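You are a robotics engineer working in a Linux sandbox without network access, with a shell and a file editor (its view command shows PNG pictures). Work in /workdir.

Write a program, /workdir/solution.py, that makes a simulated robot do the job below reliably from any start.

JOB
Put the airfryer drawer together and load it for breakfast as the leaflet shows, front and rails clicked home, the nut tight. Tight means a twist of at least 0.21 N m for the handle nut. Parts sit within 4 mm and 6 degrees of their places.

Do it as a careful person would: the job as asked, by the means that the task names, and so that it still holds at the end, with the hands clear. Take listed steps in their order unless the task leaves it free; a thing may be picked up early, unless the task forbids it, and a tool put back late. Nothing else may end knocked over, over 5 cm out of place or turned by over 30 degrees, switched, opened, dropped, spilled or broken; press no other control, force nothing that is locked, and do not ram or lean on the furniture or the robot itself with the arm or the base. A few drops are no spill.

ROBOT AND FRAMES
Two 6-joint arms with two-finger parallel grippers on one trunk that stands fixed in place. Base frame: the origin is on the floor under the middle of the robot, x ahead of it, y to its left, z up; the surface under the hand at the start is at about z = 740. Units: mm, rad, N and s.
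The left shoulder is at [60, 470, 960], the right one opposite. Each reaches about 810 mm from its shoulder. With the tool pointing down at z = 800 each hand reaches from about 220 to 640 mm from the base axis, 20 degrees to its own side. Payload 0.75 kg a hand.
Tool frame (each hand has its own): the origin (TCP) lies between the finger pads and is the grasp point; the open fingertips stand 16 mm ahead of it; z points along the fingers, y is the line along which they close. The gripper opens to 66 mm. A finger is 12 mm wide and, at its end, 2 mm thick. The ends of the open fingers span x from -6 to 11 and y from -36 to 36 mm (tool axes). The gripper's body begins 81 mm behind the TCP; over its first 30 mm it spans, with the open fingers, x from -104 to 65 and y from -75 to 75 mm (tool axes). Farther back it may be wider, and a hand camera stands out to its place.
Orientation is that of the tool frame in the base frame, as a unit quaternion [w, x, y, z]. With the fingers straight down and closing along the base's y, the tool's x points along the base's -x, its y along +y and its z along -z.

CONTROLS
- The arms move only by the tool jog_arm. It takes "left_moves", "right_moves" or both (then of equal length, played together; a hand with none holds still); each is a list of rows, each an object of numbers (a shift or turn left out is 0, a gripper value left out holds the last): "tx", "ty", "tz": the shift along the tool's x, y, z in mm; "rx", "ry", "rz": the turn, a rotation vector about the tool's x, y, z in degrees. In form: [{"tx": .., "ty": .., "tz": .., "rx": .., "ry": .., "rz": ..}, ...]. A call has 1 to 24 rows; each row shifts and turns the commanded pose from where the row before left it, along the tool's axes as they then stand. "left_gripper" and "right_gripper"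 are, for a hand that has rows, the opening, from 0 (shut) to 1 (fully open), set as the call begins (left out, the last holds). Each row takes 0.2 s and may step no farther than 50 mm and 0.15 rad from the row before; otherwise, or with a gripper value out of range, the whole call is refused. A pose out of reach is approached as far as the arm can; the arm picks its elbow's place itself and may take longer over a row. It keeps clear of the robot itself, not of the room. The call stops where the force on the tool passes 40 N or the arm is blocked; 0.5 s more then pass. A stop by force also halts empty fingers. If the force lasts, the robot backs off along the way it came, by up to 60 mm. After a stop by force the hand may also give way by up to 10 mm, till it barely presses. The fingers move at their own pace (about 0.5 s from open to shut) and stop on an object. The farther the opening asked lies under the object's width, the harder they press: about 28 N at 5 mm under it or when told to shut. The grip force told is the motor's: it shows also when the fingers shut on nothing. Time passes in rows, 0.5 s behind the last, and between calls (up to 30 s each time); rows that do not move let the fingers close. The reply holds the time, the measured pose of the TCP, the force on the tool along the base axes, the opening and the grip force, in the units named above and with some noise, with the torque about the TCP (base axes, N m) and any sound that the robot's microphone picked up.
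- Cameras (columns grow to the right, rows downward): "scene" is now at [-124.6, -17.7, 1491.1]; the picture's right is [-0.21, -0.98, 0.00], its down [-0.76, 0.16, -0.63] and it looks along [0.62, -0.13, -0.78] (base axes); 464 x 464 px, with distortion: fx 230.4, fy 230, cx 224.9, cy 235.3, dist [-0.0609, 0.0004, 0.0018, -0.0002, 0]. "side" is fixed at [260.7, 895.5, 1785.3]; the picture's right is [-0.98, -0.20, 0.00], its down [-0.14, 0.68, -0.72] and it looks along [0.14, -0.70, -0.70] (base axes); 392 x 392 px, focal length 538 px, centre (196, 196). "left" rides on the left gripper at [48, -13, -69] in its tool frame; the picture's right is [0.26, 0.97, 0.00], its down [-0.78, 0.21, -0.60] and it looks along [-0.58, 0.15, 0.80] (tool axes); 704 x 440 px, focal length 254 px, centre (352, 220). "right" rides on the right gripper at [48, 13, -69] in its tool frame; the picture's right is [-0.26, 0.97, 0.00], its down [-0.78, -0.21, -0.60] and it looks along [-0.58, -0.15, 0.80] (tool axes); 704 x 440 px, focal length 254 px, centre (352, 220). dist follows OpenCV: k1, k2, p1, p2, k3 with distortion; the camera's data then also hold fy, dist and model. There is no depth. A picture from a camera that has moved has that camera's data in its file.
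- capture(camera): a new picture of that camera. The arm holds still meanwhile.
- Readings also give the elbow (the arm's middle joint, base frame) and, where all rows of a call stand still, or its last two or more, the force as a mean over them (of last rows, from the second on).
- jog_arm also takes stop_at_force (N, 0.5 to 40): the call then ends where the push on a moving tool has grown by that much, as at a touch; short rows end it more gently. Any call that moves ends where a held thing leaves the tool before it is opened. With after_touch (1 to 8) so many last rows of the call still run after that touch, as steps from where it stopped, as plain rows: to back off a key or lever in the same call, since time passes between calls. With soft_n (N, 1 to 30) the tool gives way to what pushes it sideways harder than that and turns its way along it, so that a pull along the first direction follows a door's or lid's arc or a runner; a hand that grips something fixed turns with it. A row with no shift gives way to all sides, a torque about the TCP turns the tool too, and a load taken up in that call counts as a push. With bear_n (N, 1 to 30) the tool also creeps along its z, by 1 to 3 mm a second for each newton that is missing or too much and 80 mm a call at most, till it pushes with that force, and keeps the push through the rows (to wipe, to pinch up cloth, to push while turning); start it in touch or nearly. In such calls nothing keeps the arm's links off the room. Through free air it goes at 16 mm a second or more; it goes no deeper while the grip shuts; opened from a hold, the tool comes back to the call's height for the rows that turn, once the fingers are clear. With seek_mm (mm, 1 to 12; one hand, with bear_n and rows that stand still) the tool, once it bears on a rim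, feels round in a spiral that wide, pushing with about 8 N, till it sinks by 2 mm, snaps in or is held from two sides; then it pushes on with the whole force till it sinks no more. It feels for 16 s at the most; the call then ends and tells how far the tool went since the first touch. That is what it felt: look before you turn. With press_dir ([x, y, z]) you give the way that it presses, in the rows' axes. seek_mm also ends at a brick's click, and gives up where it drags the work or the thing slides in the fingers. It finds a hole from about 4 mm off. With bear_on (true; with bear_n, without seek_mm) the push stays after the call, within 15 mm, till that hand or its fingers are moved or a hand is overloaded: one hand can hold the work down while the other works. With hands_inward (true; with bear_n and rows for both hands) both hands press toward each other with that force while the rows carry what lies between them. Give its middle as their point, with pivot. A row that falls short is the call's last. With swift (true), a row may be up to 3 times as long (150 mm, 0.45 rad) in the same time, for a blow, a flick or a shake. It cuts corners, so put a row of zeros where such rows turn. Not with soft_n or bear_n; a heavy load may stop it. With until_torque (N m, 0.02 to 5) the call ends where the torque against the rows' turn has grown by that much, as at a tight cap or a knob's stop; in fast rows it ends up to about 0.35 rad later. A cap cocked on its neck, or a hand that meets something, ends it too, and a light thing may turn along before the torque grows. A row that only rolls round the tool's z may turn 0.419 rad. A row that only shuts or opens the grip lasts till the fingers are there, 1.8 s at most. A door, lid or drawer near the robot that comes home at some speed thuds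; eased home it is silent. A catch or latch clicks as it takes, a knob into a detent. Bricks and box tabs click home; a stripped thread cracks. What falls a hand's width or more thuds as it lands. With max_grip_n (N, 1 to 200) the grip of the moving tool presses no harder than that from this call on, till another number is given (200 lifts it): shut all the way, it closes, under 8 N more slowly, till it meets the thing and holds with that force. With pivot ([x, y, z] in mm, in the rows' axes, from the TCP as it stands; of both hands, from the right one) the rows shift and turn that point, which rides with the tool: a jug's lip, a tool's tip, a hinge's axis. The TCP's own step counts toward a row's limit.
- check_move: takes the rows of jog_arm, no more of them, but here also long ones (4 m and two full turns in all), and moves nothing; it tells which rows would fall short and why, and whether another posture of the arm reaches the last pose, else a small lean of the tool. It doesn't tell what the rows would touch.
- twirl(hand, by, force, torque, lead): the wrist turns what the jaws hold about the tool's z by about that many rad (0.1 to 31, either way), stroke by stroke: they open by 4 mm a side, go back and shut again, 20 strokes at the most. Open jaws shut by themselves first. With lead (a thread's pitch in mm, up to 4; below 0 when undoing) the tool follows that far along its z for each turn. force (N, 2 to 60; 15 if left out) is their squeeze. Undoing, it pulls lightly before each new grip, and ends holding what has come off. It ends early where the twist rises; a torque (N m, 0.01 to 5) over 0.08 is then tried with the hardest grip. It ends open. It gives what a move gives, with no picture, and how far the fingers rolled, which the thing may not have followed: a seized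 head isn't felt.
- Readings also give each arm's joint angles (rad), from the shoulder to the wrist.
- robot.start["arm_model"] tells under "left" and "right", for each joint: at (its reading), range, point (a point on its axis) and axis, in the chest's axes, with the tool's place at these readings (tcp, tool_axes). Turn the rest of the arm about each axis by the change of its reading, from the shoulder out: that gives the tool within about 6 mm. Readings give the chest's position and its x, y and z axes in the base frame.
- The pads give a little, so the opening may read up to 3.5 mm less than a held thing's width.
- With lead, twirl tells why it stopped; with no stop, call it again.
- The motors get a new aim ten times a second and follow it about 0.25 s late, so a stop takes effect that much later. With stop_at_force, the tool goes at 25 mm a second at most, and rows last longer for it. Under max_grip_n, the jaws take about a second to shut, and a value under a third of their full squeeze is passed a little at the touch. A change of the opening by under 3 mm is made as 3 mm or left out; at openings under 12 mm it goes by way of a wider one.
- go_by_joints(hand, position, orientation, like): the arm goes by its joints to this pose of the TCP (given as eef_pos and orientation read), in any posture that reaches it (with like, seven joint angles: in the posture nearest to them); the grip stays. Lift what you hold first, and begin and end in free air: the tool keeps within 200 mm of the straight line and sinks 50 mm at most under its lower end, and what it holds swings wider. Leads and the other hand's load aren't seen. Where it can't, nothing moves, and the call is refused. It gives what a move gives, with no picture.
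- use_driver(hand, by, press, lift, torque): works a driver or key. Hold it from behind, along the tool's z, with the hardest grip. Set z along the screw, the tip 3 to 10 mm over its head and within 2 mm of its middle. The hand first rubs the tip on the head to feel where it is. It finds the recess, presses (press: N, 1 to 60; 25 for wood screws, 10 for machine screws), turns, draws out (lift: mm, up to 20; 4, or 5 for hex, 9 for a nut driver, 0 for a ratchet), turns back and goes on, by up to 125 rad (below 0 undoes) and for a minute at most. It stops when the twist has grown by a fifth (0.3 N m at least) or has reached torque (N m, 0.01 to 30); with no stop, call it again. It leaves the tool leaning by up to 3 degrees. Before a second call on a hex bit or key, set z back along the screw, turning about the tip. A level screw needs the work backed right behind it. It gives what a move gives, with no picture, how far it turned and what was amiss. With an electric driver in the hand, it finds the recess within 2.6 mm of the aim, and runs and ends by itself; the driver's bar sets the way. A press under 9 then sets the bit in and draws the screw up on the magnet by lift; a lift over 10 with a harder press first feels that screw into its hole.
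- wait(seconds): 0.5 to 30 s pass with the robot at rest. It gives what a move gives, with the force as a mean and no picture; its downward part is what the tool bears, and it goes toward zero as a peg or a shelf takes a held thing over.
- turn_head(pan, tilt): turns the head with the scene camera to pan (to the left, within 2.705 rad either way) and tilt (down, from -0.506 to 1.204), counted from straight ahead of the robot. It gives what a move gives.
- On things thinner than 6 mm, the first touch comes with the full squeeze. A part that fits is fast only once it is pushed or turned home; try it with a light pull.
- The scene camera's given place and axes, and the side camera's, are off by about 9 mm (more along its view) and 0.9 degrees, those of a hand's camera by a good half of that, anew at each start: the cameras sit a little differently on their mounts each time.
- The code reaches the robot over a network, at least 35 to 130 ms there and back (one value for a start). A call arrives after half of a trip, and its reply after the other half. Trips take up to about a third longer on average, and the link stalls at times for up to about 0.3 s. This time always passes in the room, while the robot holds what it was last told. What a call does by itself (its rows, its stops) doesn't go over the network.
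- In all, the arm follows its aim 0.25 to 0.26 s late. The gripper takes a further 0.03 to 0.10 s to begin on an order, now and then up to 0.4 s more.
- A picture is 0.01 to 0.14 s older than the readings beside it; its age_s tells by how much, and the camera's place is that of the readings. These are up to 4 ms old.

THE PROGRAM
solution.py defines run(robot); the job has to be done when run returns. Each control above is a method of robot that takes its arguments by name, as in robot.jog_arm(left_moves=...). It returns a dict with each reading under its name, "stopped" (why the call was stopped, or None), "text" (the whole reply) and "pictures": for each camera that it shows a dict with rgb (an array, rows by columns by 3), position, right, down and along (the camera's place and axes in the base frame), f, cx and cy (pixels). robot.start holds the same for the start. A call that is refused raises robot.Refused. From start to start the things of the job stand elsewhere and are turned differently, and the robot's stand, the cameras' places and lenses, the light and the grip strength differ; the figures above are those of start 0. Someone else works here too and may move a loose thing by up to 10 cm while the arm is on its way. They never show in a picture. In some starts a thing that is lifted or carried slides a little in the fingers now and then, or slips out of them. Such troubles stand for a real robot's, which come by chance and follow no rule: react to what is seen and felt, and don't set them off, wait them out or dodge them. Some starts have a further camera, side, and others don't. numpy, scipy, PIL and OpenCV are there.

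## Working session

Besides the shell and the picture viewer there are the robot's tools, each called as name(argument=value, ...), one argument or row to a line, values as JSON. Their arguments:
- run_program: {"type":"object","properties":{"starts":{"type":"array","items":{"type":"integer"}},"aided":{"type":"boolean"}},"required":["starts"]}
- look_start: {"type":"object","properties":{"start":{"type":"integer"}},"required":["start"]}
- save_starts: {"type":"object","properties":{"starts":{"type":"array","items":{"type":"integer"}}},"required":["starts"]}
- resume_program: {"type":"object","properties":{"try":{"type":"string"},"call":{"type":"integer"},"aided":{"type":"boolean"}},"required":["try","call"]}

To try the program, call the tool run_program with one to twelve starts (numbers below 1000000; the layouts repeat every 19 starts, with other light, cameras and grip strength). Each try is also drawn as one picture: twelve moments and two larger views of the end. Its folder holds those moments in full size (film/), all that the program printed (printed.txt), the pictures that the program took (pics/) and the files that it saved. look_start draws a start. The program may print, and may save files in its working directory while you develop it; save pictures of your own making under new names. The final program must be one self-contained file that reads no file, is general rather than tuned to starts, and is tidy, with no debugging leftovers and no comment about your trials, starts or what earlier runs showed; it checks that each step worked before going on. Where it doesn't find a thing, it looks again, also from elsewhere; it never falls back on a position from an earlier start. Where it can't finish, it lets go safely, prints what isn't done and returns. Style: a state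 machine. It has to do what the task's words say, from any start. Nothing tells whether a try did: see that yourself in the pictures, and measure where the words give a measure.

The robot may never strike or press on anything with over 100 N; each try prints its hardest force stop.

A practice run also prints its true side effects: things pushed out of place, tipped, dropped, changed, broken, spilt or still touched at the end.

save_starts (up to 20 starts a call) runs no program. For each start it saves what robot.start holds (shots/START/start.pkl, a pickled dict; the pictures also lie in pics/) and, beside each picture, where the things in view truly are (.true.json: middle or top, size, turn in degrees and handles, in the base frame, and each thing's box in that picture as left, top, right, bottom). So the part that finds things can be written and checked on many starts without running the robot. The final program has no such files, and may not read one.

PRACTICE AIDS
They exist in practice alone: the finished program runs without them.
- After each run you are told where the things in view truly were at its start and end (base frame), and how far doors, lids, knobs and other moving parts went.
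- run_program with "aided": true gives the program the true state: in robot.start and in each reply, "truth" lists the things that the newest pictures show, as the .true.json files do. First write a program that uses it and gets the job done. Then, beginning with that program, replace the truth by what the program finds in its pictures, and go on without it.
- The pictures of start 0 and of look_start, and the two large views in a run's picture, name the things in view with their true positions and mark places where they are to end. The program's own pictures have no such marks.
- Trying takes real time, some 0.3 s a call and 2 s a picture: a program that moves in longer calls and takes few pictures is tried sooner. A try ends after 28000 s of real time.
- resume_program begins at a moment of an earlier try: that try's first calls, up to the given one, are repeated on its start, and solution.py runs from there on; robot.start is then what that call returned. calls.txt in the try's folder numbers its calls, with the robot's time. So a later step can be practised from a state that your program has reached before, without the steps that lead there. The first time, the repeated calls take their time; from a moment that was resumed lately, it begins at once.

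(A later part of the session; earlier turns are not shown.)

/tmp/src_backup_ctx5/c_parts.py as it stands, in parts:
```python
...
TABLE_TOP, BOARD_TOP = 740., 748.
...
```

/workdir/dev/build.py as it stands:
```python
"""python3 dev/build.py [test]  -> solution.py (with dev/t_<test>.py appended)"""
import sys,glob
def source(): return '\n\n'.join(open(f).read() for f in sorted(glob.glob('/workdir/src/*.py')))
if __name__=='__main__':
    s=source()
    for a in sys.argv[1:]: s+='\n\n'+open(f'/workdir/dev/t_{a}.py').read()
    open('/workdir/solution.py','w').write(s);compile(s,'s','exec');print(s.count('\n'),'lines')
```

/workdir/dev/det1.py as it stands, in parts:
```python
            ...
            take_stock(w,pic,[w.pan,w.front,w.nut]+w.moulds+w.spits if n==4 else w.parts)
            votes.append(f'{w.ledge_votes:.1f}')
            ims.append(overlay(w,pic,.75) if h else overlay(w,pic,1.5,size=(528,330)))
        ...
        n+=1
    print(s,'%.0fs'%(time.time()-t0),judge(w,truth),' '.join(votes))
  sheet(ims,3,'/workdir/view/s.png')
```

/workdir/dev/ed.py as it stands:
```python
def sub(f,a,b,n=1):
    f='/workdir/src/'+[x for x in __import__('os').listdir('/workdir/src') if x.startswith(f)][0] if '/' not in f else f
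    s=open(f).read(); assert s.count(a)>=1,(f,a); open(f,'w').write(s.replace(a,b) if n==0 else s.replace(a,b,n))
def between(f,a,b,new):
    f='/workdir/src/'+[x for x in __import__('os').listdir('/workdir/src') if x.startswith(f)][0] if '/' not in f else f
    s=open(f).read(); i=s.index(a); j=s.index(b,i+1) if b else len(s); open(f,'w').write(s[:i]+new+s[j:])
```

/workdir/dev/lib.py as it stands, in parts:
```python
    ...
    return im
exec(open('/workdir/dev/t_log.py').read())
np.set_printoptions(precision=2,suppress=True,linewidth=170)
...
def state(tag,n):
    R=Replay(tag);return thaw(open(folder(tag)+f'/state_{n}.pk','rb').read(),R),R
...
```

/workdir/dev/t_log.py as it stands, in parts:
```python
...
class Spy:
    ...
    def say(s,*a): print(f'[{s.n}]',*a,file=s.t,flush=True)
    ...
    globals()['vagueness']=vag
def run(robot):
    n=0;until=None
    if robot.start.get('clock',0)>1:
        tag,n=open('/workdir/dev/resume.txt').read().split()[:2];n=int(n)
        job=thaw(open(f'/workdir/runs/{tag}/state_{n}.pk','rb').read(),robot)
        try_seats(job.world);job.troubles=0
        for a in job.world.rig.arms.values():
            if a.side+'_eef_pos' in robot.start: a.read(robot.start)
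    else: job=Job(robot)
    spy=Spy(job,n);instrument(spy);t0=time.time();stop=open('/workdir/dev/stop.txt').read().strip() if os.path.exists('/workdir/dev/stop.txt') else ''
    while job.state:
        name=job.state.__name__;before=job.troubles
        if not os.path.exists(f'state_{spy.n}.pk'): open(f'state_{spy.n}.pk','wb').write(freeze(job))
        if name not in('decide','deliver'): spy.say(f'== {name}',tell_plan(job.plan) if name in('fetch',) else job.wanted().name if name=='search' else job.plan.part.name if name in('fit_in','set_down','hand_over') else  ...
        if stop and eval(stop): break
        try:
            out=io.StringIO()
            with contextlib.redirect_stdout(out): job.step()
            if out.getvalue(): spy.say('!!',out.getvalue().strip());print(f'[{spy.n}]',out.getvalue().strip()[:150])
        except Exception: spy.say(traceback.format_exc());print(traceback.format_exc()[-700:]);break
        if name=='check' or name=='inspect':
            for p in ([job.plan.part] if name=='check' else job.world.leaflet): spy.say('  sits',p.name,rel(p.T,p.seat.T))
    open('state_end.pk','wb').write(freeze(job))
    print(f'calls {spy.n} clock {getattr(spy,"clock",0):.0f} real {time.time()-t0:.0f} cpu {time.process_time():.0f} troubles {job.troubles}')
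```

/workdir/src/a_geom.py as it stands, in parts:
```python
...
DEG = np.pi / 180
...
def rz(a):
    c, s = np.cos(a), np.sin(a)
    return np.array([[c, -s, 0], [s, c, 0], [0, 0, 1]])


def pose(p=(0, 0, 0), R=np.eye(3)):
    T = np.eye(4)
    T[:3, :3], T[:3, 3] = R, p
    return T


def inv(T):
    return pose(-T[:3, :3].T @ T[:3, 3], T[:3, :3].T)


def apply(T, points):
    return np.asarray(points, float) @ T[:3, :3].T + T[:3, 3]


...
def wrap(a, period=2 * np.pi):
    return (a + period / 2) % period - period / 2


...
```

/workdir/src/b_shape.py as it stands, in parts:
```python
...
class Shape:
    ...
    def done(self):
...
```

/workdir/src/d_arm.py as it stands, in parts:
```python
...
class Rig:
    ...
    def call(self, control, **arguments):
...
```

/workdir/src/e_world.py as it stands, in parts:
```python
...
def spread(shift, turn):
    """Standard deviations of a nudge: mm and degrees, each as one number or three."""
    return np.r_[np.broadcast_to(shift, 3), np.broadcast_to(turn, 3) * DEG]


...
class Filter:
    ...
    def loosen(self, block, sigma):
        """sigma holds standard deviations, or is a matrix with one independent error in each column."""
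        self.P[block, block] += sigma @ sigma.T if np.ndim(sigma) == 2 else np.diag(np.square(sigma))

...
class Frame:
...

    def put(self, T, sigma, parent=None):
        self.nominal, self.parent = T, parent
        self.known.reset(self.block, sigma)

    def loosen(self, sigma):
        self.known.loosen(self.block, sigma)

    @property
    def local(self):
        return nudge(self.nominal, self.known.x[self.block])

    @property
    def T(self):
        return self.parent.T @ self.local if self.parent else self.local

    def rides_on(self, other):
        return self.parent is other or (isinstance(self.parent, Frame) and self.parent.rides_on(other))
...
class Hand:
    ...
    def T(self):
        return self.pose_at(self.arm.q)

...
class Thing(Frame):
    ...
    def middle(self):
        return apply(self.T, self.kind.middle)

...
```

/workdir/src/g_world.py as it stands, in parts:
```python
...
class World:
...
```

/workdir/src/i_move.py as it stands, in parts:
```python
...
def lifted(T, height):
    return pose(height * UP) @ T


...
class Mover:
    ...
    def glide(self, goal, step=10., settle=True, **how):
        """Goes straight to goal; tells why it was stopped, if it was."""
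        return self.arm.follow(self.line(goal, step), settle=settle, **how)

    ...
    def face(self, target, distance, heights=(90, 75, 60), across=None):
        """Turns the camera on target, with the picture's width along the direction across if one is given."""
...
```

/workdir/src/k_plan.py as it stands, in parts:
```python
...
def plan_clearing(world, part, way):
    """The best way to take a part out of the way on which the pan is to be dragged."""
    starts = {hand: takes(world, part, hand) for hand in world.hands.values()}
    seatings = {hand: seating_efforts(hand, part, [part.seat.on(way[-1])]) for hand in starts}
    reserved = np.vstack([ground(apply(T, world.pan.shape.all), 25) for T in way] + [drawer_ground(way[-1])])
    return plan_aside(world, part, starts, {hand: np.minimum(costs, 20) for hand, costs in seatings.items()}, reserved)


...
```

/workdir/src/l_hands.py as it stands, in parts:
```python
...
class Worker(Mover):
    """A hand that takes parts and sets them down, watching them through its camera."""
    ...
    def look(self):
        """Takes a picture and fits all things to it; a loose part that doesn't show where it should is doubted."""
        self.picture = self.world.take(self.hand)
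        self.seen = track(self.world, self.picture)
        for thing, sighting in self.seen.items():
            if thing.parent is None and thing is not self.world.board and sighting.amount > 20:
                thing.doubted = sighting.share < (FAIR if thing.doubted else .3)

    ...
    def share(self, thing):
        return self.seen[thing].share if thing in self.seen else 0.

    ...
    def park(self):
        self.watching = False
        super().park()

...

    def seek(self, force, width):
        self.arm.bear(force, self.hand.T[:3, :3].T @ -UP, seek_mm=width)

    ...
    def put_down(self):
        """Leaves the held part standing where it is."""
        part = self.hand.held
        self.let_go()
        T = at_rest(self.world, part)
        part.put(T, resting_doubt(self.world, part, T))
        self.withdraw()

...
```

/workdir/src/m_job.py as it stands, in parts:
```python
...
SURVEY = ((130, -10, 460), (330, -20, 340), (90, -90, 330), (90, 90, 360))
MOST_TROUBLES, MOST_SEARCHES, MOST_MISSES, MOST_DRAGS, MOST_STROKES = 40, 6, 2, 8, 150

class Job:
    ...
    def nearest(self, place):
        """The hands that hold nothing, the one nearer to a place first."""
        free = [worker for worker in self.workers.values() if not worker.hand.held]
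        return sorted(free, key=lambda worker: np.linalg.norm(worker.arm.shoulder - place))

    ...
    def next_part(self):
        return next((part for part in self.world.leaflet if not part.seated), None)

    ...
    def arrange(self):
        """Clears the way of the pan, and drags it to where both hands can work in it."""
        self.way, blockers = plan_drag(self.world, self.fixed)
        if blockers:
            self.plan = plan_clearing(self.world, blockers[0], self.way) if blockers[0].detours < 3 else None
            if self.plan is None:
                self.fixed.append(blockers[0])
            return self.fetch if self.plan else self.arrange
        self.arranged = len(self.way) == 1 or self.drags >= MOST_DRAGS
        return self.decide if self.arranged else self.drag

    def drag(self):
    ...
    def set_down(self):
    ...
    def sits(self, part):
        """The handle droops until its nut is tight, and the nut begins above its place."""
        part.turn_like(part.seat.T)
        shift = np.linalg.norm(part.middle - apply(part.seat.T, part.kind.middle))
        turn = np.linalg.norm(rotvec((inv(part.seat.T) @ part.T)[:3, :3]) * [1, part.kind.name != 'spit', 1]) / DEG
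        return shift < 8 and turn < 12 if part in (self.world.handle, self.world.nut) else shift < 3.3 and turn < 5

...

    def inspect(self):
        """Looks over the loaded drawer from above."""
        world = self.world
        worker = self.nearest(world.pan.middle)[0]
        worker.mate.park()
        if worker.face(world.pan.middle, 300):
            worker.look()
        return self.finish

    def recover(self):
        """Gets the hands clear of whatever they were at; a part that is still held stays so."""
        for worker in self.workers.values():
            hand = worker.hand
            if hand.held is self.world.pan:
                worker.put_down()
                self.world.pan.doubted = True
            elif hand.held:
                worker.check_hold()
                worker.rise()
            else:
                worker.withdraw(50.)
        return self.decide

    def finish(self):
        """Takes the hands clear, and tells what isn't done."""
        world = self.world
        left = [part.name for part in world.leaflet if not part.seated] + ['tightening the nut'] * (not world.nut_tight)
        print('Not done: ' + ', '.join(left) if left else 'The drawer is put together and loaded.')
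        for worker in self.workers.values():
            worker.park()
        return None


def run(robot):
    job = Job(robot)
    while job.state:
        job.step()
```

```bash
cd /workdir/dev; cat > /tmp/e4.py <<'E'
from ed import *
sub('g_','''    # room
''','''    def share_out(self):
        """Of two loose parts that are alike, the one more to the left gets the seat that is more to the left."""
        for a, b in (self.moulds[:2], self.moulds[2:], self.rails):
            crossed = (a.middle[1] - b.middle[1]) * (a.seat.T[1, 3] - b.seat.T[1, 3]) < 0
            if crossed and all(part.found and part.parent is None and not part.misses for part in (a, b)):
                i, j = self.leaflet.index(a), self.leaflet.index(b)
                self.leaflet[i], self.leaflet[j], a.seat, b.seat = b, a, b.seat, a.seat

    # room
''')
sub('m_','''        self.arranged = len(self.way) == 1 or self.drags >= MOST_DRAGS
        return self.decide if self.arranged else self.drag
''','''        if len(self.way) > 1 and self.drags < MOST_DRAGS:
            return self.drag
        self.arranged = True
        self.world.share_out()
        return self.decide
''')
between('m_','MOST_TROUBLES, MOST','    @property\n    def holder','''MOST_STEPS, MOST_TROUBLES, MOST_SEARCHES, MOST_MISSES, MOST_DRAGS, MOST_STROKES = 700, 50, 6, 2, 8, 150


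class Job:
    """The job as a state machine: each state is a method that does one step, checks it, and names the next."""

    def __init__(self, robot):
        self.world = World(robot)
        left, right = (Worker(self.world, hand) for hand in self.world.hands.values())
        left.mate, right.mate = right, left
        self.workers = {left.hand: left, right.hand: right}
        self.state, self.plan, self.way, self.fixed, self.arranged = self.get_ready, None, None, [self.world.board], False
        self.steps = self.troubles = self.surveys = self.drags = self.strokes = self.inspections = 0

    def step(self):
        self.steps += 1
        try:
            self.state = self.state()
        except Trouble as trouble:
            self.troubles += 1
            print(f'{self.state.__name__}: {trouble}')
            self.state = self.recover
        if self.state and (self.steps > MOST_STEPS or self.troubles > MOST_TROUBLES):
            self.state = self.finish

''')
between('m_','    def inspect','    def recover','''    def inspect(self):
        """Looks over the loaded drawer from above, and takes up again what doesn't sit in its place."""
        world = self.world
        worker = self.nearest(world.pan.middle)[0]
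        worker.mate.park()
        self.inspections += 1
        for spit in world.spits:
            spit.loosen(spread((1., 3., .5), .5))
        if worker.face(world.pan.middle, 300):
            worker.look()
            for part in world.leaflet:
                if part in worker.seen and worker.seen[part].amount > 25:
                    part.doubted = worker.share(part) < .4
                    part.seated = self.sits(part) and not part.doubted
        return self.decide if self.next_part() and self.inspections < 4 else self.finish

''')
between('m_','    def finish','def run(','''    def finish(self):
        """Sets down what is still held, takes the hands clear, and tells what isn't done."""
        world = self.world
        for worker in self.workers.values():
            if worker.hand.held:
                with contextlib.suppress(Trouble):
                    self.plan = plan_clearing(world, worker.hand.held, [world.pan.T])
                    if self.plan and not self.plan.second:
                        self.set_down()
            with contextlib.suppress(Trouble):
                if worker.hand.held:
                    worker.feel_down()
                    worker.put_down()
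                worker.park()
        left = [part.name for part in world.leaflet if not part.seated] + ['tightening the nut'] * (not world.nut_tight)
        print('Not done: ' + ', '.join(left) if left else 'The drawer is put together and loaded.')
        return None


''')
sub('l_','''    def seek(self, force, width):''','''    def feel_down(self):
        """Lowers the held part until it meets something."""
        part = self.hand.held
        self.glide(lifted(self.hand.T, TABLE_TOP - apply(part.T, part.shape.all)[:, 2].min()), 4., False, stop_at_force=8.)

    def seek(self, force, width):''')
sub('/workdir/dev/det1.py','w.ledge_votes:.1f}','w.pan.votes:.1f}')
sub('/workdir/dev/det1.py',"' '.join(votes))","' '.join(votes),[round(s.votes,1) for s in w.spits])")
E
PYTHONPATH=. python3 /tmp/e4.py; export OMP_NUM_THREADS=1 OPENBLAS_NUM_THREADS=1; (python3 det1.py 133 135 136 138 140 141 > /tmp/a.txt 2>&1 &  python3 det1.py 143 144 148 149 150 > /tmp/b.txt 2>&1; wait); cat /tmp/a.txt /tmp/b.txt
```

```text
133 28s off [ 5 10  0]  1.0 2.0 3.0 3.6 4.0 4.0 4.0 4.0 4.0 [4.0, 4.0, 4.0, 4.0]
135 28s off [ 6 11  0]  1.0 2.0 2.1 3.0 3.9 4.0 4.0 4.0 4.0 [4.0, 4.0, 4.0, 4.0]
136 35s off [ 1 11  0]  0.9 1.9 1.9 2.6 3.5 4.0 4.0 4.0 4.0 [4.0, 4.0, 4.0, 4.0]
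138 23s off [13  2  0]  1.0 2.0 1.1 1.9 1.6 2.6 3.0 3.6 3.6 [4.0, 4.0, 4.0, 4.0]
140 24s off [10 14  0]  1.0 1.8 1.8 2.0 2.4 1.6 2.4 3.4 3.4 [4.0, 4.0, 4.0, 4.0]
141 18s off [15 21  0] rail[4 0 0]y0(0.78/75) 1.0 1.3 1.3 1.3 2.3 3.2 4.0 4.0 4.0 [4.0, 4.0, 4.0, 4.0]
143 23s off [11 -6  0]  1.0 1.0 1.9 1.9 2.8 3.8 3.8 4.0 4.0 [4.0, 4.0, 4.0, 4.0]
144 31s off [10  2  0]  1.0 1.9 1.9 2.1 2.7 3.7 3.7 4.0 4.0 [4.0, 4.0, 4.0, 4.0]
148 30s off [ 22 -14   0]  1.0 1.8 1.8 2.2 2.2 3.2 3.2 4.0 4.0 [np.float64(3.8), 4.0, 4.0, 4.0]
149 28s off [ 0 -1  0]  0.0 1.0 1.0 1.0 1.0 1.7 1.7 1.7 2.7 [4.0, 4.0, 4.0, 4.0]
150 17s off [26  6  0]  1.0 2.0 3.0 4.0 4.0 4.0 4.0 4.0 4.0 [4.0, 4.0, 4.0, 4.0]
```

```bash
cd /workdir/dev; cat > /tmp/e5.py <<'E'
from ed import *
sub('/workdir/dev/t_log.py','def run(robot):','''PLACES={'drawer front':[(121.3,0,52,0)],'drawer handle':[(169.9,0,64,0)],'handle nut':[(133.9,0,81,None)],'crisper plate':[(0,0,28.5,180)],'teal egg mould':[(-45,36,23.5,None),(45,-36,23.5,None)],'orange egg mould':[(45,36,23.5,None),(-45,-36,23.5,None)],'notched rail':[(0,78.5,79,180),(0,-78.5,79,180)],'sausage spit':[(x,-4.5,84,0) for x in(-60,-20,20,60)]}
def judge_truth(truth):
    pan=[t for t in truth if t['name']=='fryer pan']
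    if not pan: return 'no pan'
    P=pose(np.array(pan[0]['centre'])-[0,0,41],rz(pan[0]['yaw']*DEG))@pose((-11.5,0,0));out=[];n=0;worst=0
    for t in truth:
        if t['name'] in PLACES:
            c=apply(inv(P),t['centre']);p=min(PLACES[t['name']],key=lambda p:np.linalg.norm(c-p[:3]));d=c-p[:3];n+=1
            dy=0 if p[3] is None else wrap(t['yaw']-pan[0]['yaw'],p[3] or 360);tl=t['tilt']*('spit' not in t['name']);worst=max(worst,np.linalg.norm(d))
            if np.linalg.norm(d)>2.9 or abs(dy)>4 or tl>3: out.append(f"{t['name'].split()[-1]}{np.round(d).astype(int)}y{dy:.0f}t{tl}")
    return f'{n}/14 seen, worst {worst:.1f} '+' '.join(out[:5])
def run(robot):''')
sub('/workdir/dev/t_log.py',"    open('state_end.pk'","""    r=job.world.rig.call('capture',camera='scene')
    if 'truth' in r: print('JUDGE',judge_truth(r['truth']));spy.say('JUDGE',judge_truth(r['truth']))
    open('state_end.pk'""")
sub('/workdir/dev/t_log.py',"[:150])","[:90])")
E
PYTHONPATH=. python3 /tmp/e5.py; cd ..; echo "job.troubles>=7 or spy.n>1700" > dev/stop.txt && python3 dev/build.py log
```

```text
2645 lines
```

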